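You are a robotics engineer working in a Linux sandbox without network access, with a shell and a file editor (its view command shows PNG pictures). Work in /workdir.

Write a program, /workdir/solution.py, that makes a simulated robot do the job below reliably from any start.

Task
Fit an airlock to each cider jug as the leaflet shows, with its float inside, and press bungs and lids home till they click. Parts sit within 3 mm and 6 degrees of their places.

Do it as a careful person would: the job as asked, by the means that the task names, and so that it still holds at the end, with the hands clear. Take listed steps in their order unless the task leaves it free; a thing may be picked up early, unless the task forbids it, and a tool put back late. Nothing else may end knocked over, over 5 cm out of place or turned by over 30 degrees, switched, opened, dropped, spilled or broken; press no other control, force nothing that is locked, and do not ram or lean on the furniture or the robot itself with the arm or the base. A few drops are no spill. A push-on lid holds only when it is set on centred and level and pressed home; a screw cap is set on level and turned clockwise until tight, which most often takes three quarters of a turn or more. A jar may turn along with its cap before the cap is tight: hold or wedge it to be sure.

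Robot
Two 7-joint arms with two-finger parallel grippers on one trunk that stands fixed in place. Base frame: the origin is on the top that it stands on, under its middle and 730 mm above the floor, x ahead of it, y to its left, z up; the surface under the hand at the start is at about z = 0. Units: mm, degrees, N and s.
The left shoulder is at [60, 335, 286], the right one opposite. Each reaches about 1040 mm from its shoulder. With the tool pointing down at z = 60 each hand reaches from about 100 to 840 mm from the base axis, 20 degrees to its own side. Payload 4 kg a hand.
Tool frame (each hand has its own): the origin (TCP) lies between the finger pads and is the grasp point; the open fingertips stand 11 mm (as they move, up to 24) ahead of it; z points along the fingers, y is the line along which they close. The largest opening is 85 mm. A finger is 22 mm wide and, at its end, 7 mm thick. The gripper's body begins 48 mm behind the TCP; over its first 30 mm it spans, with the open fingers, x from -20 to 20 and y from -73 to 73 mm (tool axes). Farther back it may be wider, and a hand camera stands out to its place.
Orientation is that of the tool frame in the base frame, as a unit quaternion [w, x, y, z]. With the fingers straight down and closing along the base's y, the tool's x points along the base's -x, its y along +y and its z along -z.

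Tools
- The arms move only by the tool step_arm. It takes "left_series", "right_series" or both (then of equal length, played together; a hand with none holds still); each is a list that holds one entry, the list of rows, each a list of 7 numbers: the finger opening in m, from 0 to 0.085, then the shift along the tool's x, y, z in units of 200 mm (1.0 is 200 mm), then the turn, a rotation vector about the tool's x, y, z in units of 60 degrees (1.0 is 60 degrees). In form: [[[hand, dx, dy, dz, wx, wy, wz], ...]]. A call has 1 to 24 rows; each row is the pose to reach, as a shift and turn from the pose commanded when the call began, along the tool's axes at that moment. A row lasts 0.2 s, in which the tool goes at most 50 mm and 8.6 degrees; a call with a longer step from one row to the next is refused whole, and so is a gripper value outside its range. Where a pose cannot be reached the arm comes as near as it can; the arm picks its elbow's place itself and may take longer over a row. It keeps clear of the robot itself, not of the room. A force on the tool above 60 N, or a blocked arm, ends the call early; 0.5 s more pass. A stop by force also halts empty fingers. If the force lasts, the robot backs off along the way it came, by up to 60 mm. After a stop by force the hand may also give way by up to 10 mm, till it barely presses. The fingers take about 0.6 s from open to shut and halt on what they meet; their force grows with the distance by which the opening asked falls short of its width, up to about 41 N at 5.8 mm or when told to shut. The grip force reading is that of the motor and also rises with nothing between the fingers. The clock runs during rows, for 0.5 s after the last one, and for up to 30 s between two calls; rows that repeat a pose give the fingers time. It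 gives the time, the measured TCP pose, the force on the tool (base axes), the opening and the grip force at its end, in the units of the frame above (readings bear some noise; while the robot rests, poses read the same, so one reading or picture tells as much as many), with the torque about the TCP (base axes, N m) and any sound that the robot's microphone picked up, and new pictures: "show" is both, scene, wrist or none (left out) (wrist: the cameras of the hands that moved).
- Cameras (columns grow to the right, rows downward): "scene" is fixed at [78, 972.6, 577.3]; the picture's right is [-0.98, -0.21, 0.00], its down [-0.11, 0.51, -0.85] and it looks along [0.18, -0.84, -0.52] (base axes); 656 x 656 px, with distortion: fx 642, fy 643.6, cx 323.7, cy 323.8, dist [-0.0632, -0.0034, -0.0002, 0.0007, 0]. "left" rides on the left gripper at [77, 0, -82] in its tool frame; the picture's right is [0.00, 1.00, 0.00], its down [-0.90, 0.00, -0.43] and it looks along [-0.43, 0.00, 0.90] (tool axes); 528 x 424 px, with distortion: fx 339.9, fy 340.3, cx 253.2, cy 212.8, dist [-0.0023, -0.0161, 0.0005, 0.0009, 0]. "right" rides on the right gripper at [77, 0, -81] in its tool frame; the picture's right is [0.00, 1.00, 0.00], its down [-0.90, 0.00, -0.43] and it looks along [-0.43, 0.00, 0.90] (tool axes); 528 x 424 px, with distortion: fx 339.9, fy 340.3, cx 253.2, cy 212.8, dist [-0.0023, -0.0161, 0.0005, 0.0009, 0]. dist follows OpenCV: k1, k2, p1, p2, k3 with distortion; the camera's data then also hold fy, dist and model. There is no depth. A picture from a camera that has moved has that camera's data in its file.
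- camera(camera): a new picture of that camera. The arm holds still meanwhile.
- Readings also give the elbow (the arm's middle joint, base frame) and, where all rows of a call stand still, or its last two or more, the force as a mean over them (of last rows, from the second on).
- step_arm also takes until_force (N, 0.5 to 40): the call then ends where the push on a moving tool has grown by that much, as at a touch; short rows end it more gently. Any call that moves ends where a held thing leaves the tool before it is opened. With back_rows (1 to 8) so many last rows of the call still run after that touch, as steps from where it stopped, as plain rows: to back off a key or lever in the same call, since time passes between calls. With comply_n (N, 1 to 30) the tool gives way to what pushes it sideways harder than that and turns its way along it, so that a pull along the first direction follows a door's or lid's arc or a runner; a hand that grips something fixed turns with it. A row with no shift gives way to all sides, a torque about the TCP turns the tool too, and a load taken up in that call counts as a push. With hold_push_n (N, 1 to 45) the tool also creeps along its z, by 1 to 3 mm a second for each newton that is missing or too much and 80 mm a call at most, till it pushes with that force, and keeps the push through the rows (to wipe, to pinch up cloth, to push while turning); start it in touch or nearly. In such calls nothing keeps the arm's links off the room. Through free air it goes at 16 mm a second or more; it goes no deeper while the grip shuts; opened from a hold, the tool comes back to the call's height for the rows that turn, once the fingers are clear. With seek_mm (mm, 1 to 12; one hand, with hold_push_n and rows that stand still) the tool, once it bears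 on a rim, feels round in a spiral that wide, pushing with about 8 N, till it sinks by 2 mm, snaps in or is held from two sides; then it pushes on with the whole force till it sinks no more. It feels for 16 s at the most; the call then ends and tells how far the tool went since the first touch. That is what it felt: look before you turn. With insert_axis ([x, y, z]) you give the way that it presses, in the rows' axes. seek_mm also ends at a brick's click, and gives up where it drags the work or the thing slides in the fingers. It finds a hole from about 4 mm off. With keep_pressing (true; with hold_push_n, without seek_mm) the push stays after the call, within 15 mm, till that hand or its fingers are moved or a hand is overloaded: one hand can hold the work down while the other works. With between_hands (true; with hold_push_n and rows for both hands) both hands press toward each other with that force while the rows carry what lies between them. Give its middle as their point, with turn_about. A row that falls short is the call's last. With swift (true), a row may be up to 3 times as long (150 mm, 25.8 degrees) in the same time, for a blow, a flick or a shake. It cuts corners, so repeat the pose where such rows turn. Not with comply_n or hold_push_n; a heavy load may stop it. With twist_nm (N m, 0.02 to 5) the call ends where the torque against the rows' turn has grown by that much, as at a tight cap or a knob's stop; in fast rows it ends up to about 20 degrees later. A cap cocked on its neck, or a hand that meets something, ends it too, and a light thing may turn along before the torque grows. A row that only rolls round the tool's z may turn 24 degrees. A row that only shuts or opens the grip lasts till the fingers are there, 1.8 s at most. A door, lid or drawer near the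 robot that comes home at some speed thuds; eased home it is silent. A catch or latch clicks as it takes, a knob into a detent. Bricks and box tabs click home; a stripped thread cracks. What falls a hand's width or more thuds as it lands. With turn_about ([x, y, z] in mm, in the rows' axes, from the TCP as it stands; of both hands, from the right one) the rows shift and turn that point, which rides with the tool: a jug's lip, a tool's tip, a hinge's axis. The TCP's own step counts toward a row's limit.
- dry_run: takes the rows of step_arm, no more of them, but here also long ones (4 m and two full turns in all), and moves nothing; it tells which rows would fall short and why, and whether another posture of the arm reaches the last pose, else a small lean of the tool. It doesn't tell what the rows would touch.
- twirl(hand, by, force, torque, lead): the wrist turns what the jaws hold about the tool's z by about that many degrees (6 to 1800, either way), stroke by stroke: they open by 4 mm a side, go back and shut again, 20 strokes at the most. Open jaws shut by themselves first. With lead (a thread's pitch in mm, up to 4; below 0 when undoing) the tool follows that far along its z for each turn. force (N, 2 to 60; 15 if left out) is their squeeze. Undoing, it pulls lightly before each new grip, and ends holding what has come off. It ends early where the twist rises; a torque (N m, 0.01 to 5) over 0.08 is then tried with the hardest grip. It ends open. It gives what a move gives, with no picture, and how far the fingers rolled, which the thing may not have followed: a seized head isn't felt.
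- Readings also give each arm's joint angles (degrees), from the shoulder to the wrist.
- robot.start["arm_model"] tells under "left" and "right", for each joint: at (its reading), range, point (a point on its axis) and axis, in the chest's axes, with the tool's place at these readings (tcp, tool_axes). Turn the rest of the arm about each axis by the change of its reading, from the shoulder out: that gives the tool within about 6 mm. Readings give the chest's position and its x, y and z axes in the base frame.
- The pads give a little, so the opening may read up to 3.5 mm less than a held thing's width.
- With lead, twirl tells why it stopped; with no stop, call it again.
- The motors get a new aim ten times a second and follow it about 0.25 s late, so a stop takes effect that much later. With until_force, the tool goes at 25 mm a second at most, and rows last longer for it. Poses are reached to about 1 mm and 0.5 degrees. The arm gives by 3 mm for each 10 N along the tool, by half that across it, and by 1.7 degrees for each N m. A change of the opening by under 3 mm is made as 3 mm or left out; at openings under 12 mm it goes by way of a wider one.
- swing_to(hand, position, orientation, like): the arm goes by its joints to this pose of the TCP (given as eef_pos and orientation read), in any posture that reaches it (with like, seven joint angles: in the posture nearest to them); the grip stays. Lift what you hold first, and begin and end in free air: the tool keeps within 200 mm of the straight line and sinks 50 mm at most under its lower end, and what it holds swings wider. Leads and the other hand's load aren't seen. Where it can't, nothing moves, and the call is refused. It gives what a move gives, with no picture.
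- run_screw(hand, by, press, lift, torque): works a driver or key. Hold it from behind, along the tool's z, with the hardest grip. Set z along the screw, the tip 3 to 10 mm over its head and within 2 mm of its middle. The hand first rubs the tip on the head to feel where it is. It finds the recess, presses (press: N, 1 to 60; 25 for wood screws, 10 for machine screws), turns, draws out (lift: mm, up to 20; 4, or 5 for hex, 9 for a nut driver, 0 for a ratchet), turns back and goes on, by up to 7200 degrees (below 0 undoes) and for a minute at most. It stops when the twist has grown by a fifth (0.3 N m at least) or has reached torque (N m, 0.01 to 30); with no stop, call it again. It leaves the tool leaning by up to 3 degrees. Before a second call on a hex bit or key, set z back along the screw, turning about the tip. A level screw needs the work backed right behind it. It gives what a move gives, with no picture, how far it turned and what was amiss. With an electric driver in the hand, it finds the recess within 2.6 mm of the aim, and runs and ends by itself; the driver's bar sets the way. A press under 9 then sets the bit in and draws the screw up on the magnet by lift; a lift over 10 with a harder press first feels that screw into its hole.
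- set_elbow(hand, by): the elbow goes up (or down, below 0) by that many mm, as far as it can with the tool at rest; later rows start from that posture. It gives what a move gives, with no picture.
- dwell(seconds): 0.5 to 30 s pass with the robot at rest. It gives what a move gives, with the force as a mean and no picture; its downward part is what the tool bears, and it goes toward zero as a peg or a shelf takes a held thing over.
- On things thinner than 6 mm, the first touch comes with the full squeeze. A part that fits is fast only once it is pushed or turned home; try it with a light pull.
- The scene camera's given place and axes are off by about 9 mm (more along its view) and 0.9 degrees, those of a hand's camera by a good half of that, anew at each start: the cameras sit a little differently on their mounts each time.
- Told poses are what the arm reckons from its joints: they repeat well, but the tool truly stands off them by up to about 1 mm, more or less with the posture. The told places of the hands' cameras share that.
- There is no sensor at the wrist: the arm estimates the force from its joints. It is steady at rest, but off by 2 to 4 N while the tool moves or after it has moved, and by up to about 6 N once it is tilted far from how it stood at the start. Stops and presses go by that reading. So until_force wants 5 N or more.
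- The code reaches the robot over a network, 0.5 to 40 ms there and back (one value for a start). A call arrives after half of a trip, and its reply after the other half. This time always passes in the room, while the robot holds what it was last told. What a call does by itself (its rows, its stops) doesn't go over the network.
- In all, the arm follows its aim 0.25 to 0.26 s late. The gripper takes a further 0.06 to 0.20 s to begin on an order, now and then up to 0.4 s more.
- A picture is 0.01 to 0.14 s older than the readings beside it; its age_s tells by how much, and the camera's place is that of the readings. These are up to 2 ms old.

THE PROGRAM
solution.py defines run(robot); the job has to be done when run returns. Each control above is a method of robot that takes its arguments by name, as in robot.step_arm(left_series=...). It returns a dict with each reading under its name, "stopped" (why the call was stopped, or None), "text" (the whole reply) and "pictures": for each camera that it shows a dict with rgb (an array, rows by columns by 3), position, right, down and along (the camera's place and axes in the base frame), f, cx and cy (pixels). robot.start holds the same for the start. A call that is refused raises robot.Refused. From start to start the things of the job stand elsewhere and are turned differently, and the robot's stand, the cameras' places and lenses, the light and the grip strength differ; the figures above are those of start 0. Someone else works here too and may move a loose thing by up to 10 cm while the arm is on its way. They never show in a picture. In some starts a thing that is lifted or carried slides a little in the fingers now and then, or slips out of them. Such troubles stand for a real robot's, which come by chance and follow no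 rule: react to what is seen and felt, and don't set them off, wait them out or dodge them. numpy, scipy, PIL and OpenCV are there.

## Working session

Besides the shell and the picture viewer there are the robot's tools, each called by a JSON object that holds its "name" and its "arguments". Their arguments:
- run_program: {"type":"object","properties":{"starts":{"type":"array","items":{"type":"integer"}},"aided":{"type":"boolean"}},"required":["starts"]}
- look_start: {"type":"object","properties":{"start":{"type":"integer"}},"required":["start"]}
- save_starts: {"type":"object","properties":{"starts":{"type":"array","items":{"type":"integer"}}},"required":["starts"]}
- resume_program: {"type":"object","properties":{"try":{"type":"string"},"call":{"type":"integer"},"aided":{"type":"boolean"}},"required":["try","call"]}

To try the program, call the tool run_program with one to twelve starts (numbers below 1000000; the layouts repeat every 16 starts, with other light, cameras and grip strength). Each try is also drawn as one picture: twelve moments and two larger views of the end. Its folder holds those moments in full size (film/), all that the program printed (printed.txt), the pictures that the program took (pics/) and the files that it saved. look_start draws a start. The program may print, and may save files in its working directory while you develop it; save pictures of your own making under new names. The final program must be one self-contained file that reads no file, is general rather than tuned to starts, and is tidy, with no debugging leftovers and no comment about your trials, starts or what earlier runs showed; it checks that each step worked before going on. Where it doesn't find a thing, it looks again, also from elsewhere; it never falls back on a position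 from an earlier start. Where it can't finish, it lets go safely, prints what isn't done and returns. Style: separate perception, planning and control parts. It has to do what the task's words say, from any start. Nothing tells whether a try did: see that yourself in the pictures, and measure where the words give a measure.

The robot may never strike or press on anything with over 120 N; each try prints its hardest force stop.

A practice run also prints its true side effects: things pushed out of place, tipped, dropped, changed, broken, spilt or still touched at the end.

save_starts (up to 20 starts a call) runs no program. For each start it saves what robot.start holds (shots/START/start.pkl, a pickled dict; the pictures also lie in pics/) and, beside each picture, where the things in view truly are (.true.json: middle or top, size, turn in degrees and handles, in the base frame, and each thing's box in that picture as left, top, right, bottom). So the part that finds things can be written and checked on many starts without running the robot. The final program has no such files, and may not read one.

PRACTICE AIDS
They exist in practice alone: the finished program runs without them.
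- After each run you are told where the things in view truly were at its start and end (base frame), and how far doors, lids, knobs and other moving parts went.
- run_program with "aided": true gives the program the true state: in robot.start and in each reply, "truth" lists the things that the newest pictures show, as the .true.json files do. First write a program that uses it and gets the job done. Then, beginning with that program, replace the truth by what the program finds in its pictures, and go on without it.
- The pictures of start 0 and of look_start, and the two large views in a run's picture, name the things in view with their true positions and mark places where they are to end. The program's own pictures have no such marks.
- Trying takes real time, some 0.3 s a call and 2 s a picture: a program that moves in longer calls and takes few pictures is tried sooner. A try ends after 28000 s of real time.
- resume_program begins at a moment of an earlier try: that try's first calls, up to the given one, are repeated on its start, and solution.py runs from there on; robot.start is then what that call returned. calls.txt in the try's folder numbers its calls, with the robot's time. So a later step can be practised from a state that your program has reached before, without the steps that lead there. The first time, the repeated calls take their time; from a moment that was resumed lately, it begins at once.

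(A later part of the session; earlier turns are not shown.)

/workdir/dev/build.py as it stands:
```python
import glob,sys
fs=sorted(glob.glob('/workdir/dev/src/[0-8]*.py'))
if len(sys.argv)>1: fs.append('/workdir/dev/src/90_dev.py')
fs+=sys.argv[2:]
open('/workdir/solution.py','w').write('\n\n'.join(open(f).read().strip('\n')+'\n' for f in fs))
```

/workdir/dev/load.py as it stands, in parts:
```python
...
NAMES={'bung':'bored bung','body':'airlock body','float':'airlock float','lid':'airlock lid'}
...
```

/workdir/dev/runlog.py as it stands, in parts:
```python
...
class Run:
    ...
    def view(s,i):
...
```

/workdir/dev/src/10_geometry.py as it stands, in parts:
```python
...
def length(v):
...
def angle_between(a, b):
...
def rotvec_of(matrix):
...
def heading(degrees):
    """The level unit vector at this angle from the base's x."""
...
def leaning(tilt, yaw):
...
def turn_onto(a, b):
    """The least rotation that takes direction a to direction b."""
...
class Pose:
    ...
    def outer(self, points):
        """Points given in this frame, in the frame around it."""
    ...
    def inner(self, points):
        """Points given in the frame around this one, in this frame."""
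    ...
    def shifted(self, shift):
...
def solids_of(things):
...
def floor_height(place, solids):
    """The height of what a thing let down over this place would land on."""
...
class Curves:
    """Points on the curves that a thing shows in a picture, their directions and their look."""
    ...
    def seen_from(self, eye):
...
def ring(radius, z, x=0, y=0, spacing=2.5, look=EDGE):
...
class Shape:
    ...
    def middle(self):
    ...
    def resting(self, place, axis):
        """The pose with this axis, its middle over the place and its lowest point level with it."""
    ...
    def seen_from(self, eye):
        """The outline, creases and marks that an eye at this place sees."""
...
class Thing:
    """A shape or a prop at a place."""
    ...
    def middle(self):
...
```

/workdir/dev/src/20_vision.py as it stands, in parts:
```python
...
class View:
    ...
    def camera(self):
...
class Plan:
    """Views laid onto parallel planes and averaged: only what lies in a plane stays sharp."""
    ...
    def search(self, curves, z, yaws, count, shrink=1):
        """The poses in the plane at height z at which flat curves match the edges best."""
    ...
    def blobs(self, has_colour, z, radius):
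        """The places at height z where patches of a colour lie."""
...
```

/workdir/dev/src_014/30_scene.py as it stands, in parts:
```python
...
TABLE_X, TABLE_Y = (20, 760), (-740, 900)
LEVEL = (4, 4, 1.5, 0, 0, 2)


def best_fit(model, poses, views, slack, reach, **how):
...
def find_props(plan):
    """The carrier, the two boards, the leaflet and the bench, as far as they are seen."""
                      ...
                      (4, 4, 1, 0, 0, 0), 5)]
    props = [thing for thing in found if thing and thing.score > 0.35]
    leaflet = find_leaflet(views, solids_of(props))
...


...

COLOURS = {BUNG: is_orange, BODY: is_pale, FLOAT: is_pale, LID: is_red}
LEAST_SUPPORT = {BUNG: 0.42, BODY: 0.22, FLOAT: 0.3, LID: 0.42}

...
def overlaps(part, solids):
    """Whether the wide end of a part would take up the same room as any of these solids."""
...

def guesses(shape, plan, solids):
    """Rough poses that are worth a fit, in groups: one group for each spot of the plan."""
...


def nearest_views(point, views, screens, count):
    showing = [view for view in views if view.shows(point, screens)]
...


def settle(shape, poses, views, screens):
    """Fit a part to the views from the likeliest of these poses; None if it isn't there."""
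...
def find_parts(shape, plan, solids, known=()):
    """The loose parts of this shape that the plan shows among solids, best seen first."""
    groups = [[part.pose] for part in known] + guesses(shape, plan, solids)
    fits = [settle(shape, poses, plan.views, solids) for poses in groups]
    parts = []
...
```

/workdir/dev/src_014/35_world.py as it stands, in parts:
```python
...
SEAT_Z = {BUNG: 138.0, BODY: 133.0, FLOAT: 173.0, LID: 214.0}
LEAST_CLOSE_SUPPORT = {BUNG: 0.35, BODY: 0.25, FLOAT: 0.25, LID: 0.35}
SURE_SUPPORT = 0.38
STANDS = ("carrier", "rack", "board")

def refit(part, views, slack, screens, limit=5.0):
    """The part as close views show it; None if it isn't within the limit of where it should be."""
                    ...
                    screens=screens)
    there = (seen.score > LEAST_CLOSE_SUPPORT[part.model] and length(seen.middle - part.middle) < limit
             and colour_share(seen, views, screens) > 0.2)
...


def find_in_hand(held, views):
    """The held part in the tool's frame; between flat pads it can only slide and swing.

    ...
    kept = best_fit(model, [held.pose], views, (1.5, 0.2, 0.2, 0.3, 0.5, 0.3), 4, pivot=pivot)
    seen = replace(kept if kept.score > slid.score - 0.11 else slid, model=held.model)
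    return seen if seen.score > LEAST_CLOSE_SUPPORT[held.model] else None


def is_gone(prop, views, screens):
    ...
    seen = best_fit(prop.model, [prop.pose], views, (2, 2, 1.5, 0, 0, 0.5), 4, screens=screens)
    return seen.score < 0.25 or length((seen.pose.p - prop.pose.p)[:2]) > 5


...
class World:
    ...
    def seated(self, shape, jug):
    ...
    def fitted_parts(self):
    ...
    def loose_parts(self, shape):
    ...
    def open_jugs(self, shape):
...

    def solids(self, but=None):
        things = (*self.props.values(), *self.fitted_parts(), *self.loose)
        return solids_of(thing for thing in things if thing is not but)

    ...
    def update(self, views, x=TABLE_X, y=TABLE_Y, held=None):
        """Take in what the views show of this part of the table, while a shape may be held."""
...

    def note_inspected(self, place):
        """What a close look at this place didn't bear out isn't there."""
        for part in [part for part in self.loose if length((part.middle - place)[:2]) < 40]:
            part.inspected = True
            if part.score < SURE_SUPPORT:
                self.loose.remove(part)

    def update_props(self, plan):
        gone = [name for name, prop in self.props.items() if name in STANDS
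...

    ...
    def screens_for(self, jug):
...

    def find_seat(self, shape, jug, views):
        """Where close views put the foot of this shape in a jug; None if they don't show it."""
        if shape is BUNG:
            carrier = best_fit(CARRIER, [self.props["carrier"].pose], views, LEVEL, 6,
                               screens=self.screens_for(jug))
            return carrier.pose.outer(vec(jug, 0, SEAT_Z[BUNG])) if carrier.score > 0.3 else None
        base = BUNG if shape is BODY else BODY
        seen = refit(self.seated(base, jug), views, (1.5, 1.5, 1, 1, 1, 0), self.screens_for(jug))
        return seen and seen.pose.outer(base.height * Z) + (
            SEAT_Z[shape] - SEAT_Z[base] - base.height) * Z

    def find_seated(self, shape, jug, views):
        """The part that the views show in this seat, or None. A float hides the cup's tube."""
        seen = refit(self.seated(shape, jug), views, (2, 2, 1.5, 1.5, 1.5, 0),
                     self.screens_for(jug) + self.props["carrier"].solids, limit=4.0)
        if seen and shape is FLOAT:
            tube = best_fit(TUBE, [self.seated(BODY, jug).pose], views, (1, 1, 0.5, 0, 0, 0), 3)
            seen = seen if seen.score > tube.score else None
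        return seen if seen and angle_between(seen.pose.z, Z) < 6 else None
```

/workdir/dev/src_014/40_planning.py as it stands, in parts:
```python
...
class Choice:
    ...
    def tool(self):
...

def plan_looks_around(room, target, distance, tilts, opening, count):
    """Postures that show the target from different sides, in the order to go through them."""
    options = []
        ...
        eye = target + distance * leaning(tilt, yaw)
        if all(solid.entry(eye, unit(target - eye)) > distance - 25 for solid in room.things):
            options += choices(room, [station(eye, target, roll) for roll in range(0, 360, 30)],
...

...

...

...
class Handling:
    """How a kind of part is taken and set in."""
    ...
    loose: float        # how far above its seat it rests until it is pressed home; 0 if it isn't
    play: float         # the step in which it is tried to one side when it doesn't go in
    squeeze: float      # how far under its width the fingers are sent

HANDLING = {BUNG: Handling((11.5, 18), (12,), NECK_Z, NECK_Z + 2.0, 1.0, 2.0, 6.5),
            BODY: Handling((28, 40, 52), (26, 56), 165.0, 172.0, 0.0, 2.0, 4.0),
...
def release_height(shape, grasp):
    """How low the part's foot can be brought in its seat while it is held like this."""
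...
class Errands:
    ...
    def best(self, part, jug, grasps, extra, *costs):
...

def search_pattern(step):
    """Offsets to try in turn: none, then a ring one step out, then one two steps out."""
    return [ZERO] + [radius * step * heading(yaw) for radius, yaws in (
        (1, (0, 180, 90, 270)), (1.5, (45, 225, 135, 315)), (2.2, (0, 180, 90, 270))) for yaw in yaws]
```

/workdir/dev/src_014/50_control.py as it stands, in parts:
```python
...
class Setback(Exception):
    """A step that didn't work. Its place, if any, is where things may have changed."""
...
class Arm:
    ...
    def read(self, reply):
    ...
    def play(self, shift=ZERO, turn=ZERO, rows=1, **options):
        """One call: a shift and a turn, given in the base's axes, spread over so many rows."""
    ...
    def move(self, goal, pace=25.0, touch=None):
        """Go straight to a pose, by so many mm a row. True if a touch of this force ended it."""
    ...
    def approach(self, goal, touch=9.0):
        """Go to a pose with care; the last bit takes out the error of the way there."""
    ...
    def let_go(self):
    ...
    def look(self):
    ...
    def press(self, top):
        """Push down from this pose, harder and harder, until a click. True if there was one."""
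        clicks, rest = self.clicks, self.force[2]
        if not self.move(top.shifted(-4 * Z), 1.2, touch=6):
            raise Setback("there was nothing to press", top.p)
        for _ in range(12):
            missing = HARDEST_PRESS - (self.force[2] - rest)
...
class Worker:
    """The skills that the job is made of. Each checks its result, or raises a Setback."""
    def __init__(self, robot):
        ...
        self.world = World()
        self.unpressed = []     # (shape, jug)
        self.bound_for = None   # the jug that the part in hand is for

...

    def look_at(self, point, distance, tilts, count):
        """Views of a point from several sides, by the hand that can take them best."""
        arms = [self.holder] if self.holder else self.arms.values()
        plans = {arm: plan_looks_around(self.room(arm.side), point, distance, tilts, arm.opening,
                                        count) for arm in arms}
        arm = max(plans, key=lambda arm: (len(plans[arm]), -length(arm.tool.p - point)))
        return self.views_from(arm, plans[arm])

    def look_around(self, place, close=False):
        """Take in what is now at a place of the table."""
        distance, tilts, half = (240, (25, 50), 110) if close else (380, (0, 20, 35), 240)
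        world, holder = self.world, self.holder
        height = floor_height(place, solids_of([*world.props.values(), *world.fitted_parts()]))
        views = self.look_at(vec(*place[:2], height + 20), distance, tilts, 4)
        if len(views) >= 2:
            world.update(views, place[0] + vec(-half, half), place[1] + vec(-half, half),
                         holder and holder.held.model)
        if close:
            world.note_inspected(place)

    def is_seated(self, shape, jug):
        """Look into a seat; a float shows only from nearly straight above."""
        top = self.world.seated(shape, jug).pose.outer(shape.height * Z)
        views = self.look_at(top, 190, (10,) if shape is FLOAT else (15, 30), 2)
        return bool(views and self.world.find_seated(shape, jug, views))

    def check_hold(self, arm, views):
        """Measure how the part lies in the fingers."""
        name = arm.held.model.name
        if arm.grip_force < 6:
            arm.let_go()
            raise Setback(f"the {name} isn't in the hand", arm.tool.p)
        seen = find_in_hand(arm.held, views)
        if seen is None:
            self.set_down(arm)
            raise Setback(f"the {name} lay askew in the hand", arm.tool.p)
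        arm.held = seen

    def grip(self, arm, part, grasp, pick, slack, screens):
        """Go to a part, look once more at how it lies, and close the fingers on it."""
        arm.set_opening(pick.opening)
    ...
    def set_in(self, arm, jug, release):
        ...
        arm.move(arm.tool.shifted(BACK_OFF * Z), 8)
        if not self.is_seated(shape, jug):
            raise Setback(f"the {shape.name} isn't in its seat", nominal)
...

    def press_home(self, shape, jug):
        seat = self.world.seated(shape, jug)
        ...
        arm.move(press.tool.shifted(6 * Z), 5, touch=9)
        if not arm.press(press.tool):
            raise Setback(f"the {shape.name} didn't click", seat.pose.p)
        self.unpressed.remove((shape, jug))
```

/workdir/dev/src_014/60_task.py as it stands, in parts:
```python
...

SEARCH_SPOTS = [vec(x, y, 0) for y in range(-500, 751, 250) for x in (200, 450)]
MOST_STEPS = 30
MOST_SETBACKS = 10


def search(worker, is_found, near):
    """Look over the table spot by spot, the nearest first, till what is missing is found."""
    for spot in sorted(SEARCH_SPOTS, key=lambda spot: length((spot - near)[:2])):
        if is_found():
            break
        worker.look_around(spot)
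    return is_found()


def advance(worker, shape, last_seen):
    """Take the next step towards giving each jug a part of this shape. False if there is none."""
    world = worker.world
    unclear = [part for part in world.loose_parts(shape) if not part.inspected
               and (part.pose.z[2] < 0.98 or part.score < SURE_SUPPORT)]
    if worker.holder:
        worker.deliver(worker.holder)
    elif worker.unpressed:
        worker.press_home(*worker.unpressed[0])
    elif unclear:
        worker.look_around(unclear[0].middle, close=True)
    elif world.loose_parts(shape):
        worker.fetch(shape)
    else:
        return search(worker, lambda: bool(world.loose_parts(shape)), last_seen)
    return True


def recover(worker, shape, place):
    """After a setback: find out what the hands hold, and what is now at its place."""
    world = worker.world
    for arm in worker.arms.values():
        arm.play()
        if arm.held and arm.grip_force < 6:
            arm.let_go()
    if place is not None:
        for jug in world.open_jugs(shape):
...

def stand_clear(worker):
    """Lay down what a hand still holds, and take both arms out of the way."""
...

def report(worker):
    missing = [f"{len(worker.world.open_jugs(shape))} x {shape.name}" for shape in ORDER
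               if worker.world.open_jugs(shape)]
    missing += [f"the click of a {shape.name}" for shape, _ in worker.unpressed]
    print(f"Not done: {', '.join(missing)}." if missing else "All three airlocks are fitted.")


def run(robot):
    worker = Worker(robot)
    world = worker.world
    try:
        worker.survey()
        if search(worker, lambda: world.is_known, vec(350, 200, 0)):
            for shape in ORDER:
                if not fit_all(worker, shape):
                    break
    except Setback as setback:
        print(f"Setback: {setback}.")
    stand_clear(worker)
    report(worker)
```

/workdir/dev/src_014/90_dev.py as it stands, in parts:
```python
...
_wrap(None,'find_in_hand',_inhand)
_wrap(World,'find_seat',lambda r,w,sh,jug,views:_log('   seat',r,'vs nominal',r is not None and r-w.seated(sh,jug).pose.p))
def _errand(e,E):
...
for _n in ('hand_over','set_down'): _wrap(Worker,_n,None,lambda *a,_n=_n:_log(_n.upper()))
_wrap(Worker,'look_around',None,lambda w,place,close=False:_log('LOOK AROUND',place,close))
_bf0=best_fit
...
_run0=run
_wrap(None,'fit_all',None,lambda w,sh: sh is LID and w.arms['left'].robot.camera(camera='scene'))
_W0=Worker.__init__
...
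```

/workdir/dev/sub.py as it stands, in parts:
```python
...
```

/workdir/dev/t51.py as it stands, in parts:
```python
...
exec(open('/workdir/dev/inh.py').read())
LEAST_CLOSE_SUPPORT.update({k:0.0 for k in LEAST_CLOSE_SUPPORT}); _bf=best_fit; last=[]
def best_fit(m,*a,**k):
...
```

```bash
cd /workdir && cat > /tmp/e1.py <<'EOF'
exec(open('/workdir/dev/sub.py').read())
# 1 thresholds
sub(30,'''LEVEL = (4, 4, 1.5, 0, 0, 2)
''','''LEVEL = (4, 4, 1.5, 0, 0, 2)
LEAST_PROP_SUPPORT = 0.45
''')
sub(30,'thing.score > 0.35]','thing.score > LEAST_PROP_SUPPORT]')
sub(30,'LEAST_SUPPORT = {BUNG: 0.42, BODY: 0.22, FLOAT: 0.3, LID: 0.42}','LEAST_SUPPORT = {BUNG: 0.38, BODY: 0.33, FLOAT: 0.42, LID: 0.45}')
between(35,'LEAST_CLOSE_SUPPORT = {','STANDS =','''LEAST_CLOSE_SUPPORT = 0.3
FAIR_SUPPORT, SURE_SUPPORT = 0.4, 0.5
''')
sub(35,'''    there = (seen.score > LEAST_CLOSE_SUPPORT[part.model] and length(seen.middle - part.middle) < limit''','''    there = (seen.score > LEAST_CLOSE_SUPPORT and length(seen.middle - part.middle) < limit''')
sub(35,'slid.score - 0.11','slid.score - 0.14')
sub(35,'LEAST_CLOSE_SUPPORT[held.model]','LEAST_CLOSE_SUPPORT')
sub(35,'''    return seen.score < 0.25 or length((seen.pose.p - prop.pose.p)[:2]) > 5
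''','''    points = prop.model.curves.points
    shifts = (seen.pose.outer(points) - prop.pose.outer(points))[:, :2]
    return seen.score < LEAST_PROP_SUPPORT or length(shifts).max() > 3.5
''')
sub(35,'''    def solids(self, but=None):
        things''','''    def fixed_solids(self):
        return solids_of([*self.props.values(), *self.fitted_parts()])

    def solids(self, but=None):
        things''')
between(35,'    def note_inspected','    def update_props','''    def note_inspected(self, place):
        """What close views of this place didn't bear out isn't there."""
        for part in [part for part in self.loose if length((part.middle - place)[:2]) < 40]:
            part.inspected = True
            if part.score < FAIR_SUPPORT:
                self.loose.remove(part)

''')
between(35,'    def find_seat(','    def find_seated','''    def find_seat(self, shape, jug, views):
        """Where close views put the foot of this shape in a jug; None if they don't show it.

        The carrier's known place follows what is seen.
        """
        carrier, screens = self.props["carrier"], self.screens_for(jug)
        if shape is BUNG:
            seen = best_fit(CARRIER, [carrier.pose], views, LEVEL, 6, screens=screens)
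            if seen.score < LEAST_PROP_SUPPORT:
                return None
            seat = seen.pose.outer(vec(jug, 0, SEAT_Z[BUNG]))
        else:
            base = BUNG if shape is BODY else BODY
            seen = refit(self.seated(base, jug), views, (1.5, 1.5, 1, 1, 1, 0), screens)
            if seen is None:
                return None
            top = seen.pose.outer(base.height * Z)
            seat = top + (SEAT_Z[shape] - SEAT_Z[base] - base.height) * Z
        carrier.pose = carrier.pose.shifted((seat - self.seated(shape, jug).pose.p) * vec(1, 1, 0))
        return seat

''')
# 4 looks
sub(40,'''def plan_looks_around(room, target, distance, tilts, opening, count):
    """Postures that show the target from different sides, in the order to go through them."""''','''def plan_looks_around(room, target, screens, distance, tilts, opening, count):
    """Postures that show the target from different sides, in the order to go through them."""''')
sub(40,'> distance - 25 for solid in room.things):','> distance - 25 for solid in screens):')
between(40,'def search_pattern',None,'''def search_pattern(step):
    """Offsets to try in turn: none, then one step to each side, then a little more diagonally."""
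    return [ZERO, *(step * heading(yaw) for yaw in (0, 180, 90, 270)),
            *(1.5 * step * heading(yaw) for yaw in (45, 225, 135, 315))]
''')
between(40,'HANDLING = {','LEANS =','''HANDLING = {BUNG: Handling((11.5, 18), (12,), NECK_Z, NECK_Z + 2.0, 1.0, 1.5, 6.5),
            BODY: Handling((28, 40, 52), (26, 56), 165.0, 172.0, 0.0, 1.5, 4.0),
            FLOAT: Handling((11, 16, 22), (13, 19), 223.0, 225.0, 0.0, 1.5, 4.0),
            LID: Handling((10.5,), (10.5,), 223.0, 205.0, 1.0, 1.0, 4.0)}
''')
# 5 press
sub(50,'''        if not self.move(top.shifted(-4 * Z), 1.2, touch=6):
            raise Setback("there was nothing to press", top.p)
        for _ in range(12):''','''        self.move(top.shifted(-4 * Z), 1.2, touch=6)
        for _ in range(25):''')
sub(50,'''        self.unpressed = []     # (shape, jug)
''','''        self.unpressed = []     # (shape, jug): set in, but not yet pressed home
        self.silent = set()     # (shape, jug): pressed with the whole force, with no click
''')
between(50,'    def look_at(self','    def check_hold','''    def look_at(self, point, distance, tilts, count):
        """Views of a point from several sides, by the hand that can take them best."""
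        arms = [self.holder] if self.holder else self.arms.values()
        plans = {arm: plan_looks_around(self.room(arm.side), point, self.world.fixed_solids(),
                                        distance, tilts, arm.opening, count) for arm in arms}
        arm = max(plans, key=lambda arm: (len(plans[arm]), -length(arm.tool.p - point)))
        return self.views_from(arm, plans[arm])

    def take_in(self, views, place, half):
        """Bring what is known of the table around a place up to date. True if that could be."""
        if len(views) >= 2:
            x, y = place[:2, None] + vec(-half, half)
            self.world.update(views, x, y, self.holder and self.holder.held.model)
        return len(views) >= 2

    def look_around(self, place):
        point = vec(*place[:2], floor_height(place, self.world.fixed_solids()) + 20)
        self.take_in(self.look_at(point, 380, (0, 20, 35), 4), place, 240)

    def inspect(self, part):
        """Look at a loose part from close by."""
        if self.take_in(self.look_at(part.middle, 240, (25, 50), 4), part.middle, 110):
            self.world.note_inspected(part.middle)
        else:
            part.inspected = True

    def check_seat(self, shape, jug, clicked=False):
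        """Look into a seat, and count its part as fitted if it is there. True if it is."""
        top = self.world.seated(shape, jug).pose.outer(shape.height * Z)
        steep = (10,) if shape is FLOAT else (15, 30)   # a float shows only from straight above
        seen = None
        self.world.fitted.append((shape, jug))
        try:
            views = self.look_at(top, 190, steep, 2)
            seen = views and self.world.find_seated(shape, jug, views)
        finally:
            if not seen:
                self.world.fitted.remove((shape, jug))
        if seen and HANDLING[shape].loose and not clicked:
            self.unpressed.append((shape, jug))
        return bool(seen)

''')
between(50,'''        if not self.is_seated(shape, jug):''','    def press_home','''        if not self.check_seat(shape, jug, clicked=arm.clicks > clicks):
            raise Setback(f"the {shape.name} isn't in its seat", nominal)

    def lower(self, arm, release, seat):
        """Bring the held part down into its seat, trying to the sides where it lands on a rim."""
        shape = arm.held.model
        handling = HANDLING[shape]
        upright = turn_onto((release @ arm.held.pose).z, Z) @ release.R
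        home = Pose(seat - upright @ arm.held.pose.p, upright)
        mouth = handling.mouth_z - SEAT_Z[shape]
        deepest = release_height(shape, arm.grasp) - SEAT_Z[shape]
        aim = deepest + handling.overshoot if deepest <= handling.loose else deepest
        arm.move(home.shifted((mouth + HOVER) * Z))
        for offset in search_pattern(handling.play):
            if arm.approach(home.shifted(offset + (mouth + 3) * Z)):
                break
            arm.move(home.shifted(offset + aim * Z), 0.6 if shape is LID else 1.5, touch=6)
            height = arm.tool.p[2] - home.p[2]
            if deepest + 2 < height < mouth - 4 and shape in (BUNG, BODY):
                arm.move(home.shifted(offset + aim * Z), 1.5, touch=16)
                height = arm.tool.p[2] - home.p[2]
            if height < deepest + min(5, (mouth - deepest) / 2):
                if shape is not LID or not self.has_swung(arm):
                    return
                break
            arm.move(home.shifted(offset + (mouth + 10) * Z), 5)
        arm.move(home.shifted((mouth + HOVER) * Z), 8)
        raise Setback(f"the {shape.name} didn't go in")

    @staticmethod
    def has_swung(arm):
        """Whether the held part has turned in the fingers, as a lid does that catches on a rim."""
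        seen = find_in_hand(arm.held, [arm.look()])
        return seen is not None and angle_between(seen.pose.z, arm.held.pose.z) > 6

''')
sub(50,'''        if not arm.press(press.tool):
            raise Setback(f"the {shape.name} didn't click", seat.pose.p)
        self.unpressed.remove((shape, jug))''','''        if arm.press(press.tool):
            self.silent.discard((shape, jug))
        elif (shape, jug) not in self.silent:
            self.silent.add((shape, jug))
            raise Setback(f"the {shape.name} didn't click", seat.pose.p)
        self.unpressed.remove((shape, jug))''')
sub(50,'aim = deepest + handling.overshoot if deepest <= handling.loose else deepest','aim = deepest + (handling.gap if deepest <= handling.loose else 0)')
sub(40,'''    play: float ''','''    gap: float          # how far above that it is let go; below 0 where it is felt to rest
    play: float ''')
between(40,'HANDLING = {','LEANS =','''HANDLING = {BUNG: Handling((11.5, 18), (12,), NECK_Z, NECK_Z + 2.0, 1.0, -1.5, 1.5, 6.5),
            BODY: Handling((28, 40, 52), (26, 56), 165.0, 172.0, 0.0, -1.5, 1.5, 4.0),
            FLOAT: Handling((11, 16, 22), (13, 19), 223.0, 225.0, 0.0, 0.0, 1.5, 4.0),
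            LID: Handling((10.5,), (10.5,), 223.0, 205.0, 1.0, 2.0, 1.0, 4.0)}
''')
# 6 task
between(60,'SEARCH_SPOTS =','def stand_clear','''SEARCH_SPOTS = [vec(x, y, 0) for y in range(-500, 751, 250) for x in (200, 450)]
MOST_STEPS = 50
MOST_SETBACKS = 10


def spots_from(place):
    return sorted(SEARCH_SPOTS, key=lambda spot: length((spot - place)[:2]))


class Stage:
    """One step of the leaflet: a part of one shape for each jug."""

    def __init__(self, worker, shape):
        self.worker, self.world, self.shape = worker, worker.world, shape
        self.unsearched = spots_from(self.world.props["carrier"].pose.p)

    def carry_out(self):
        """Work till each jug has its part. False if that can't be done."""
        trouble, setbacks = None, 0
        for _ in range(MOST_STEPS):
            if not self.world.open_jugs(self.shape) and not self.worker.unpressed:
                return True
            try:
                if trouble:
                    place, trouble = trouble.place, None
                    self.recover(place)
                elif not self.advance():
                    print(f"No further {self.shape.name} was found.")
                    return False
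            except Setback as setback:
                print(f"Setback: {setback}.")
                trouble, setbacks = setback, setbacks + 1
                if setbacks > MOST_SETBACKS:
                    return False
        return False

    def advance(self):
        """Do the next thing that there is to do. False if there is none."""
        worker, parts = self.worker, self.world.loose_parts(self.shape)
        unclear = [part for part in parts if not part.inspected
                   and (part.pose.z[2] < 0.98 or part.score < SURE_SUPPORT)]
        if worker.holder:
            worker.deliver(worker.holder)
        elif worker.unpressed:
            worker.press_home(*worker.unpressed[0])
        elif unclear:
            worker.inspect(unclear[0])
        elif parts:
            worker.fetch(self.shape)
        elif self.unsearched:
            worker.look_around(self.unsearched.pop(0))
        else:
            return self.check_seats(self.world.open_jugs(self.shape))
        return True

    def check_seats(self, jugs):
        return any(self.worker.check_seat(self.shape, jug) for jug in jugs)

    def recover(self, place):
        """After a setback: find out what the hands hold, and what is now at its place."""
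        worker, world = self.worker, self.world
        for arm in worker.arms.values():
            arm.play()
            if arm.held and arm.grip_force < 6:
                arm.let_go()
        if place is None:
            return
        self.unsearched = spots_from(place)
        near = [jug for jug in world.open_jugs(self.shape) if not worker.holder
                and length((world.seated(self.shape, jug).pose.p - place)[:2]) < 80]
        if not self.check_seats(near):
            worker.look_around(place)
            self.check_seats(near)


def find_the_work(worker):
    """Survey the table, and search it spot by spot if that isn't enough. True if it was found."""
    worker.survey()
    for spot in spots_from(vec(350, 200, 0)):
        if not worker.world.is_known:
            worker.look_around(spot)
    return worker.world.is_known


''')
between(60,'def report',None,'''def report(worker):
    missing = [f"{len(worker.world.open_jugs(shape))} x {shape.name}" for shape in ORDER
               if worker.world.open_jugs(shape)]
    missing += [f"the click of a {shape.name}" for shape, _ in {*worker.unpressed, *worker.silent}]
    print(f"Not done: {', '.join(missing)}." if missing else "All three airlocks are fitted.")


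def run(robot):
    worker = Worker(robot)
    try:
        if find_the_work(worker):
            for shape in ORDER:
                if not Stage(worker, shape).carry_out():
                    break
    except Setback as setback:
        print(f"Setback: {setback}.")
    stand_clear(worker)
    report(worker)
''')
sub(90,"_wrap(Worker,'look_around',None,lambda w,place,close=False:_log('LOOK AROUND',place,close))","_wrap(Worker,'look_around',None,lambda w,place:_log('LOOK AROUND',place))\n_wrap(Worker,'inspect',None,lambda w,part:_log('INSPECT',_desc(part)))")
sub(90,"_wrap(World,'find_seat',lambda r,w,sh,jug,views:_log('   seat',r,'vs nominal',r is not None and r-w.seated(sh,jug).pose.p))","_wrap(World,'find_seat',lambda r,w,sh,jug,views:_log('   seat',r,'vs nominal',r is not None and r-_S['nom']),lambda w,sh,jug,views:_S.update(nom=w.seated(sh,jug).pose.p))")
sub(90,"_wrap(None,'fit_all',None,lambda w,sh: sh is LID and w.arms['left'].robot.camera(camera='scene'))","_wrap(Stage,'carry_out',None,lambda s: s.shape is LID and s.worker.arms['left'].robot.camera(camera='scene'))")
EOF
python /tmp/e1.py && python dev/build.py dev && python -c "import ast;ast.parse(open('solution.py').read())" && cat > /tmp/b.py <<'EOF'
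exec(open('/workdir/dev/runlog.py').read())
R=Run('014_start48'); e=R.events[0]; V=[R.view(i) for i in e['views']]; w=R.world(R.events[1])
solids=solids_of(w.props.values())+list(FIXTURES)
print({n:(t.pose.p,rotvec_of(t.pose.R)) for n,t in w.props.items()})
P=Plan(V,TABLE_X,TABLE_Y)
print([t for t in V[-1].truth if t['name']=='bored bung'])
for place in P.blobs(is_orange,21.5,19.3)[:10]: print(place,floor_height(place,solids))
EOF
export OMP_NUM_THREADS=1 OPENBLAS_NUM_THREADS=1; python /tmp/b.py
```

```text
{'carrier': (array([269.06, 179.93,   0.  ]), array([ 0.  ,  0.  , 92.95])), 'rack': (array([266.67, 483.54,   0.  ]), array([  0.  ,   0.  , -88.01])), 'board': (array([269.53, -93.49,   0.  ]), array([ 0.  ,  0.  , 90.16])), 'bench': (array([450.72, 550.56,   0.  ]), array([0., 0., 0.])), 'leaflet': (array([440.43, 251.44,   0.  ]), array([ 44.82, -49.77, -86.21]))}
[{'name': 'bored bung', 'centre': [217.0, -29.0, 23.0], 'size': [39.0, 39.0, 27.0], 'yaw': 148.0, 'tilt': 0, 'foot_top_z': [9.0, 36.0]}, {'name': 'bored bung', 'centre': [245.0, -95.0, 23.0], 'size': [39.0, 39.0, 27.0], 'yaw': -90.0, 'tilt': 0, 'foot_top_z': [9.0, 36.0]}, {'name': 'bored bung', 'centre': [191.0, -153.0, 23.0], 'size': [39.0, 39.0, 27.0], 'yaw': 83.0, 'tilt': 0, 'foot_top_z': [9.0, 36.0]}]
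[ 186.5 -153.5    0. ] 8.999999999008992
[240.5 -96.5   0. ] 8.999999999008992
[209.  -30.5   0. ] 8.999999999008992
[288.5  91.    0. ] 151.999999999152
```

```bash
cd /workdir && cat > /tmp/e2.py <<'EOF'
exec(open('/workdir/dev/sub.py').read())
between(30,'def guesses(','def nearest_views','''def has_floor(place, height, solids):
    """Whether there is a surface of this height at the place, or right beside it."""
    return any(abs(floor_height(place + 8 * heading(yaw), solids) - height) < 1
               for yaw in range(0, 360, 90))


def guesses_by_colour(shape, plan, solids):
    """Rough poses of a bung or a lid that are worth a fit, in groups for the same spot."""
    tilts = {BUNG: ((63, 20), (90, 20)), LID: ((25, 60), (155, 90), (90, 20))}[shape]
    for floor, (tilt, step) in product(FLOORS, ((0, 360), (180, 360), *tilts)):
        poses = [shape.resting(floor * Z, leaning(tilt, yaw)) for yaw in range(0, 360, step)]
        bulks = [pose.outer(shape.solids[0].pose.p) for pose in poses]
        spots = [spot for spot in plan.blobs(COLOURS[shape], bulks[0][2], shape.radius)
                 if has_floor(spot, floor, solids)]
        for spot in spots[:6]:
            yield [pose.shifted((spot - bulk) * vec(1, 1, 0)) for pose, bulk in zip(poses, bulks)]


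def guesses_by_outline(shape, plan, solids):
    """Rough poses of a body or a float, standing or lying, each in a group of its own."""
    top = ring(shape.radius - 0.5, 0, spacing=1.5)
    lying = shape.resting(ZERO, X)
    outline = shape.seen_from(lying.inner(2000 * Z))
    outline = Curves(lying.outer(outline.points), outline.tangents @ lying.R.T, outline.look)
    yaws = np.arange(0, 360 if shape is BODY else 180, 7.5)
    for floor in FLOORS:
        if shape is BODY:
            foot = RACKED_BODY_Z if floor == RACK_Z else floor
            stands = [(Z, foot, foot + shape.height),
                      (-Z, floor, floor + 2 * shape.solids[0].half[2])]
        else:
            stands = [(Z, floor, floor + shape.height)]
        poses = [shape.resting(spot.p + lowest * Z, axis) for axis, lowest, level in stands
                 for spot in plan.search(top, level - 0.5, [0], 8)]
        poses += [spot.shifted(floor * Z) @ lying
                  for spot in plan.search(outline, floor + shape.radius, yaws, 12)]
        yield from ([pose] for pose in poses if has_floor(pose.outer(shape.middle), floor, solids))


''')
sub(30,'''    groups = [[part.pose] for part in known] + guesses(shape, plan, solids)
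''','''    guesses = guesses_by_colour if shape in (BUNG, LID) else guesses_by_outline
    groups = [[part.pose] for part in known]
    groups += [poses for poses in guesses(shape, plan, solids)
               if not all(overlaps(Thing(shape, pose), solids) for pose in poses)]
''')
sub(30,'''COLOURS = {''','''FLOORS = (0.0, BOARD_Z, RACK_Z, PLANK_Z)
COLOURS = {''')
EOF
python /tmp/e2.py; cat > dev/t50.py <<'EOF'
# survey regression on aided runs: python t50.py glob [half]
exec(open('/workdir/dev/runlog.py').read())
runs=sorted(sum((glob.glob('/workdir/runs/'+g) for g in sys.argv[1].split(',')),[]))
if len(sys.argv)>2: runs=runs[int(sys.argv[2])::2]
for d in runs:
    R=Run(os.path.basename(d)); e=R.events[0]; V=[R.view(i) for i in e['views']]
    T={}
    for v in V:
        for t in v.truth: T[(t['name'],tuple(np.round(np.array(t['centre'])/8)))]=t
    T=list(T.values())
    P=Plan(V,TABLE_X,TABLE_Y); t0=time.time(); props=find_props(P); known=list(props.values())
    print(d[-11:],'L%d'%(int(d.split('start')[1])%16),'%.0fs'%(time.time()-t0),' '.join('%s %.2f'%(n[:2],p.score) for n,p in props.items()))
    for sh in ORDER:
        t0=time.time(); parts=find_parts(sh,P,solids_of(known)+list(FIXTURES)); known+=parts[:3]; TT=[t for t in T if t['name']==NAMES[sh.name]]; s=''
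        for p in parts[:6]:
            t=min(TT,key=lambda t:length(p.middle-t['centre'])); dd=length(p.middle-t['centre'])
            s+=' | %.2f '%p.score+('OK%.0f'%dd+(' t%d/%d'%(angle_between(p.pose.z,Z),t['tilt']) if t['tilt'] or p.pose.z[2]<.99 else '') if dd<4 else 'xx %s t%d'%(p.middle.round().astype(int),angle_between(p.pose.z,Z)))
        print('  %-5s %.0fs'%(sh.name,time.time()-t0),s,flush=True)
EOF
export OMP_NUM_THREADS=1 OPENBLAS_NUM_THREADS=1; (python dev/t50.py '014_*' 0 > /tmp/o0 2>&1 &  python dev/t50.py '014_*' 1 > /tmp/o1 2>&1; wait); cat /tmp/o0 /tmp/o1
```

```text
014_start48 L0 7s ca 0.68 ra 0.64 bo 0.74 be 0.74 le 0.72
  bung  9s  | 0.67 OK1 | 0.67 OK1 | 0.66 OK2
  body  9s  | 0.74 OK1 t89/90 | 0.67 OK1 | 0.64 OK1
  float 5s  | 0.75 OK1 | 0.67 OK1 | 0.63 OK1
  lid   10s  | 0.86 OK2 | 0.80 OK2 | 0.78 OK2
014_start51 L3 7s ca 0.80 ra 0.71 bo 0.77 be 0.69 le 0.74
  bung  9s  | 0.71 OK1 | 0.69 OK1 | 0.43 xx [ 252 -153   19] t90
  body  9s  | 0.79 OK1 t90/91 | 0.75 OK1 | 0.50 OK1
  float 5s  | 0.83 OK1 | 0.81 OK1 t90/90 | 0.78 OK0
  lid   10s  | 0.84 OK1 | 0.80 OK1 | 0.78 OK1
014_start55 L7 7s ca 0.83 ra 0.75 bo 0.85 be 0.83 le 0.74
  bung  10s  | 0.73 OK1 | 0.68 OK1 | 0.67 OK1 t63/62
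  body  9s  | 0.84 OK1 t89/90 | 0.78 OK1 t90/90 | 0.76 OK1 | 0.35 xx [424 150  17] t90
  float 5s  | 0.77 OK0 | 0.77 OK1 | 0.76 OK1
  lid   10s  | 0.85 OK0 | 0.85 OK1 t26/27 | 0.68 OK0
014_start57 L9 6s ca 0.83 ra 0.78 bo 0.76 be 0.65 le 0.84
  bung  8s  | 0.71 OK1 | 0.70 OK1 | 0.70 OK1
  body  9s  | 0.87 OK1 t90/90 | 0.83 OK1 | 0.72 OK1 t90/90
  float 4s  | 0.84 OK1 | 0.82 OK1 | 0.82 OK1
  lid   10s  | 0.87 OK0 | 0.83 OK0 | 0.81 OK1
014_start60 L12 6s ca 0.87 ra 0.68 bo 0.81 be 0.80 le 0.75
  bung  9s  | 0.70 OK1 | 0.70 OK1 | 0.67 OK1
  body  9s  | 0.74 OK1 | 0.70 OK1 | 0.70 OK0
  float 5s  | 0.77 OK1 t90/90 | 0.76 OK0 | 0.75 OK0
  lid   8s  | 0.87 OK0 | 0.87 OK0 | 0.80 OK0
014_start62 L14 6s ca 0.83 ra 0.67 bo 0.82 be 0.68 le 0.80
  bung  16s  | 0.71 OK1 t63/62 | 0.70 OK1 | 0.46 xx [255  60  20] t94
  body  9s  | 0.74 OK1 | 0.69 OK2 | 0.64 OK1
  float 5s  | 0.83 OK2 t90/90 | 0.74 OK1 | 0.71 OK2
  lid   9s  | 0.85 OK1 | 0.84 OK1 | 0.77 OK1
014_start49 L1 7s ca 0.81 ra 0.78 bo 0.88 be 0.74 le 0.81
  bung  19s  | 0.69 OK1 | 0.69 OK1 | 0.68 OK1
  body  9s  | 0.82 OK1 t90/90 | 0.78 OK0 | 0.64 OK1 t90/90
  float 5s  | 0.81 OK0 | 0.78 OK0 | 0.77 OK0
  lid   10s  | 0.87 OK0 | 0.78 OK0 | 0.75 OK0
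014_start52 L4 7s ca 0.85 ra 0.73 bo 0.80 be 0.75 le 0.81
  bung  11s  | 0.74 OK1 | 0.72 OK1 | 0.68 OK1
  body  10s  | 0.75 OK0 | 0.68 OK1 | 0.65 OK1
  float 5s  | 0.84 OK1 | 0.79 OK1 | 0.76 OK0
  lid   11s  | 0.87 OK0 | 0.87 OK1 | 0.84 OK1 t21/20
014_start56 L8 6s ca 0.84 ra 0.70 bo 0.83 be 0.70 le 0.75
  bung  11s  | 0.78 OK2 t63/63 | 0.73 OK1 | 0.70 OK1
  body  9s  | 0.73 OK1 | 0.67 OK1 | 0.48 OK1
  float 5s  | 0.78 OK1 | 0.77 OK1 | 0.75 OK1
  lid   9s  | 0.84 OK1 | 0.84 OK1 | 0.83 OK1
014_start59 L11 6s ca 0.86 ra 0.68 bo 0.86 be 0.71 le 0.79
  bung  11s  | 0.74 OK1 | 0.73 OK1 | 0.45 xx [ 280 -160   20] t95
  body  9s  | 0.76 OK0 | 0.72 OK0 | 0.68 OK1 | 0.36 xx [557  90 170] t0
  float 4s  | 0.82 OK0 | 0.81 OK0 | 0.79 OK0
  lid   9s  | 0.88 OK0 | 0.87 OK0 | 0.84 OK0
014_start61 L13 6s ca 0.86 ra 0.66 bo 0.76 be 0.73 le 0.74
  bung  11s  | 0.74 OK1 | 0.74 OK1 | 0.71 OK1
  body  9s  | 0.77 OK1 | 0.72 OK1 | 0.62 OK1
  float 5s  | 0.83 OK1 t90/90 | 0.83 OK1 | 0.79 OK1
  lid   9s  | 0.89 OK0 | 0.89 OK0 | 0.87 OK0
014_start63 L15 6s ca 0.84 ra 0.70 bo 0.83 be 0.80 le 0.74
  bung  9s  | 0.74 OK1 | 0.71 OK1 | 0.43 xx [ 225 -158   19] t90
  body  9s  | 0.83 OK1 t90/91 | 0.78 OK1 | 0.65 OK1
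  float 4s  | 0.82 OK1 | 0.78 OK1 | 0.76 OK0
  lid   8s  | 0.87 OK1 | 0.86 OK1 | 0.85 OK1
```

```bash
cd /workdir && cat > /tmp/b.py <<'EOF'
exec(open('/workdir/dev/runlog.py').read())
for n in ('014_start51','014_start62','014_start59','014_start63'):
    R=Run(n); e=R.events[0]; V=[R.view(i) for i in e['views']]; w=R.world(R.events[1])
    solids=solids_of(w.props.values())+list(FIXTURES)
    P=Plan(V,TABLE_X,TABLE_Y)
    T=[t for v in V for t in v.truth if t['name']=='bored bung' and t['tilt']>30]; T=list({tuple(t['centre']):t for t in T}.values())
    print(n,[(t['centre'],t['tilt'],t['foot_top_z']) for t in T], w.props['board'].pose.p)
    for g in guesses_by_colour(BUNG,P,solids):
        m=np.mean([p.outer(BUNG.middle) for p in g],0)
        if min(length(m-t['centre']) for t in T)<25:
            r=settle(BUNG,g,V,solids)
            print('  ',len(g),m,'t%.0f'%angle_between(g[0].z,Z),'ov',all(overlaps(Thing(BUNG,p),solids) for p in g), r and (round(r.score,2),r.middle,round(angle_between(r.pose.z,Z))))
EOF
export OMP_NUM_THREADS=1 OPENBLAS_NUM_THREADS=1; python /tmp/b.py
```

```text
014_start51 [([249.0, -149.0, 17.0], 63, [-11.0, 44.0])] [310.25 -36.2    0.  ]
   1 [ 249.5 -147.5   13.5] t0 ov False (0.42, array([ 249.34, -151.03,    9.84]), 4)
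   1 [ 245.  -150.5   13.5] t180 ov False (0.4, array([ 248.29, -149.55,   17.77]), 179)
   18 [ 249.5  -147.5    16.97] t63 ov False (0.39, array([ 247.13, -152.47,   18.33]), 61)
   18 [ 249.5 -147.5   19.3] t90 ov False (0.43, array([ 252.41, -152.86,   17.34]), 92)
014_start62 [([253.0, 57.0, 17.0], 63, [-11.0, 44.0]), ([199.0, -118.0, 17.0], 62, [-14.0, 48.0])] [320.67 -45.78   0.  ]
   1 [ 198.5 -117.5   13.5] t0 ov False None
   1 [251.   53.5  13.5] t0 ov False None
   1 [ 192.5 -119.    13.5] t180 ov False None
   1 [246.5  56.5  13.5] t180 ov False None
   18 [ 198.5  -117.5    16.97] t63 ov False (0.71, array([ 199.98, -119.04,   17.41]), 64)
   18 [251.    53.5   16.97] t63 ov False (0.43, array([255.6 ,  59.96,  18.01]), 61)
   18 [ 198.5 -119.    19.3] t90 ov False (0.49, array([ 203.58, -118.  ,   16.78]), 80)
   18 [251.   53.5  19.3] t90 ov False (0.46, array([254.65,  59.65,  16.69]), 95)
014_start59 [([277.0, -154.0, 17.0], 63, [-11.0, 44.0])] [320.01 -45.14   0.  ]
   1 [ 278.  -155.    13.5] t0 ov False (0.4, array([ 277.49, -157.55,   10.85]), 3)
   1 [ 273.5 -158.    13.5] t180 ov False (0.4, array([ 275.97, -156.53,   19.06]), 179)
   18 [ 278.   -155.     16.97] t63 ov False (0.41, array([ 274.4 , -158.85,   18.09]), 60)
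   18 [ 278.  -155.    19.3] t90 ov False (0.45, array([ 279.78, -159.54,   18.04]), 95)
014_start63 [([222.0, -152.0, 17.0], 63, [-11.0, 44.0])] [270.44 -45.35   0.  ]
   1 [ 224.  -152.    13.5] t0 ov False (0.41, array([ 222.09, -154.85,    9.82]), 4)
   1 [ 218.  -155.    13.5] t180 ov False (0.39, array([ 220.2 , -152.75,   15.57]), 179)
   18 [ 224.   -153.5    16.97] t63 ov False (0.4, array([ 218.67, -155.44,   16.77]), 62)
   18 [ 222.5 -153.5   19.3] t90 ov False (0.43, array([ 224.88, -157.65,   18.06]), 92)
```

```bash
cd /workdir && cat > /tmp/e3.py <<'EOF'
exec(open('/workdir/dev/sub.py').read())
between(30,'''        poses = [shape.resting(floor * Z, leaning''','def guesses_by_outline','''        poses = [shape.resting(floor * Z, leaning(tilt, yaw)) for yaw in range(0, 360, step)]
        level = poses[0].outer(shape.solids[0].pose.p)[2]
        spots = [spot for spot in plan.blobs(COLOURS[shape], level, shape.radius)
                 if has_floor(spot, floor, solids)]
        yield from ([pose.shifted(spot) for pose in poses] for spot in spots[:6])


''')
EOF
python /tmp/e3.py; export OMP_NUM_THREADS=1 OPENBLAS_NUM_THREADS=1; python /tmp/b.py; sed -i 's/for sh in ORDER:/for sh in (ORDER[:1] if os.environ.get("B") else ORDER):/' dev/t50.py; export B=1; (python dev/t50.py '01[34]_*' 0 > /tmp/o0 2>&1 &  python dev/t50.py '01[34]_*' 1 > /tmp/o1 2>&1; wait); cat /tmp/o0 /tmp/o1 | paste - - | cut -c1-18,64-
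```

```text
014_start51 [([249.0, -149.0, 17.0], 63, [-11.0, 44.0])] [310.25 -36.2    0.  ]
   1 [ 249.5 -147.5   13.5] t0 ov False (0.42, array([ 249.34, -151.03,    9.84]), 4)
   1 [ 245.  -150.5   13.5] t180 ov False (0.4, array([ 248.29, -149.55,   17.77]), 179)
   18 [ 249.5  -147.5    16.97] t63 ov False (0.77, array([ 249.58, -147.94,   16.4 ]), 65)
   18 [ 249.5 -147.5   19.3] t90 ov False (0.41, array([ 249.97, -148.31,   17.65]), 87)
014_start62 [([253.0, 57.0, 17.0], 63, [-11.0, 44.0]), ([199.0, -118.0, 17.0], 62, [-14.0, 48.0])] [320.67 -45.78   0.  ]
   1 [ 198.5 -117.5   13.5] t0 ov False None
   1 [251.   53.5  13.5] t0 ov False None
   1 [ 192.5 -119.    13.5] t180 ov False None
   1 [246.5  56.5  13.5] t180 ov False None
   18 [ 198.5  -117.5    16.97] t63 ov False (0.7, array([ 199.87, -119.09,   17.59]), 63)
   18 [251.    53.5   16.97] t63 ov False (0.75, array([253.57,  56.13,  16.57]), 65)
   18 [ 198.5 -119.    19.3] t90 ov False (0.4, array([ 201.9 , -121.66,   19.74]), 93)
   18 [251.   53.5  19.3] t90 ov False (0.48, array([254.91,  56.12,  19.47]), 98)
014_start59 [([277.0, -154.0, 17.0], 63, [-11.0, 44.0])] [320.01 -45.14   0.  ]
   1 [ 278.  -155.    13.5] t0 ov False (0.4, array([ 277.49, -157.55,   10.85]), 3)
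   1 [ 273.5 -158.    13.5] t180 ov False (0.4, array([ 275.97, -156.53,   19.06]), 179)
   18 [ 278.   -155.     16.97] t63 ov False (0.77, array([ 277.18, -154.54,   16.82]), 64)
   18 [ 278.  -155.    19.3] t90 ov False (0.44, array([ 279.18, -158.57,   16.22]), 95)
014_start63 [([222.0, -152.0, 17.0], 63, [-11.0, 44.0])] [270.44 -45.35   0.  ]
   1 [ 224.  -152.    13.5] t0 ov False (0.41, array([ 222.09, -154.85,    9.82]), 4)
   1 [ 218.  -155.    13.5] t180 ov False (0.39, array([ 220.2 , -152.75,   15.57]), 179)
   18 [ 224.   -153.5    16.97] t63 ov False (0.74, array([ 223.19, -152.26,   17.33]), 65)
   18 [ 222.5 -153.5   19.3] t90 ov False (0.44, array([ 224.07, -156.08,   15.64]), 96)
013_start32 L0 8s g  18s  | 0.67 OK1 | 0.66 OK1 | 0.66 OK1
013_start34 L2 7s g  19s  | 0.78 OK1 t63/63 | 0.72 OK1 | 0.71 OK1
013_start36 L4 6s g  11s  | 0.71 OK1 | 0.70 OK1 | 0.63 OK1
013_start38 L6 7s g  14s  | 0.72 OK1 t65/63 | 0.67 OK1 | 0.65 OK1
013_start41 L9 7s g  9s  | 0.73 OK1 | 0.72 OK1 | 0.72 OK1
013_start45 L13 7sng  21s  | 0.70 OK1 | 0.70 OK1 | 0.65 OK1
014_start48 L0 7s g  10s  | 0.67 OK1 | 0.67 OK1 | 0.66 OK2
014_start51 L3 7s g  10s  | 0.77 OK1 t64/63 | 0.71 OK1 | 0.69 OK1
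014_start55 L7 7s g  11s  | 0.73 OK1 | 0.68 OK1 t63/62 | 0.68 OK1
014_start57 L9 6s g  9s  | 0.71 OK1 | 0.70 OK1 | 0.70 OK1
014_start60 L12 6sng  11s  | 0.70 OK1 | 0.70 OK1 | 0.67 OK1
014_start62 L14 6sng  17s  | 0.75 OK1 t65/63 | 0.70 OK1 | 0.70 OK1 t62/62
013_start33 L1 7s g  10s  | 0.71 OK1 | 0.70 OK2 | 0.70 OK2
013_start35 L3 7s g  10s  | 0.77 OK1 t65/63 | 0.71 OK1 | 0.70 OK1
013_start37 L5 7s g  11s  | 0.74 OK1 | 0.74 OK1 | 0.72 OK1
013_start39 L7 6s g  9s  | 0.68 OK1 | 0.64 OK1 t65/62 | 0.63 OK1
013_start44 L12 7sng  13s  | 0.70 OK1 | 0.69 OK1 | 0.69 OK1 | 0.42 xx [ 261 -141  144] t89
013_start46 L14 7sng  19s  | 0.68 OK1 t65/63 | 0.68 OK2 t62/62 | 0.65 OK1
014_start49 L1 6s g  19s  | 0.69 OK1 | 0.69 OK1 | 0.68 OK1
014_start52 L4 7s g  13s  | 0.74 OK1 | 0.72 OK1 | 0.68 OK1
014_start56 L8 6s g  12s  | 0.78 OK2 t63/63 | 0.73 OK1 | 0.70 OK1
014_start59 L11 7sng  13s  | 0.77 OK1 t63/63 | 0.74 OK1 | 0.73 OK1
014_start61 L13 7sng  13s  | 0.74 OK1 | 0.74 OK1 | 0.71 OK1
014_start63 L15 7sng  9s  | 0.74 OK1 | 0.74 OK1 t64/63 | 0.71 OK1
```

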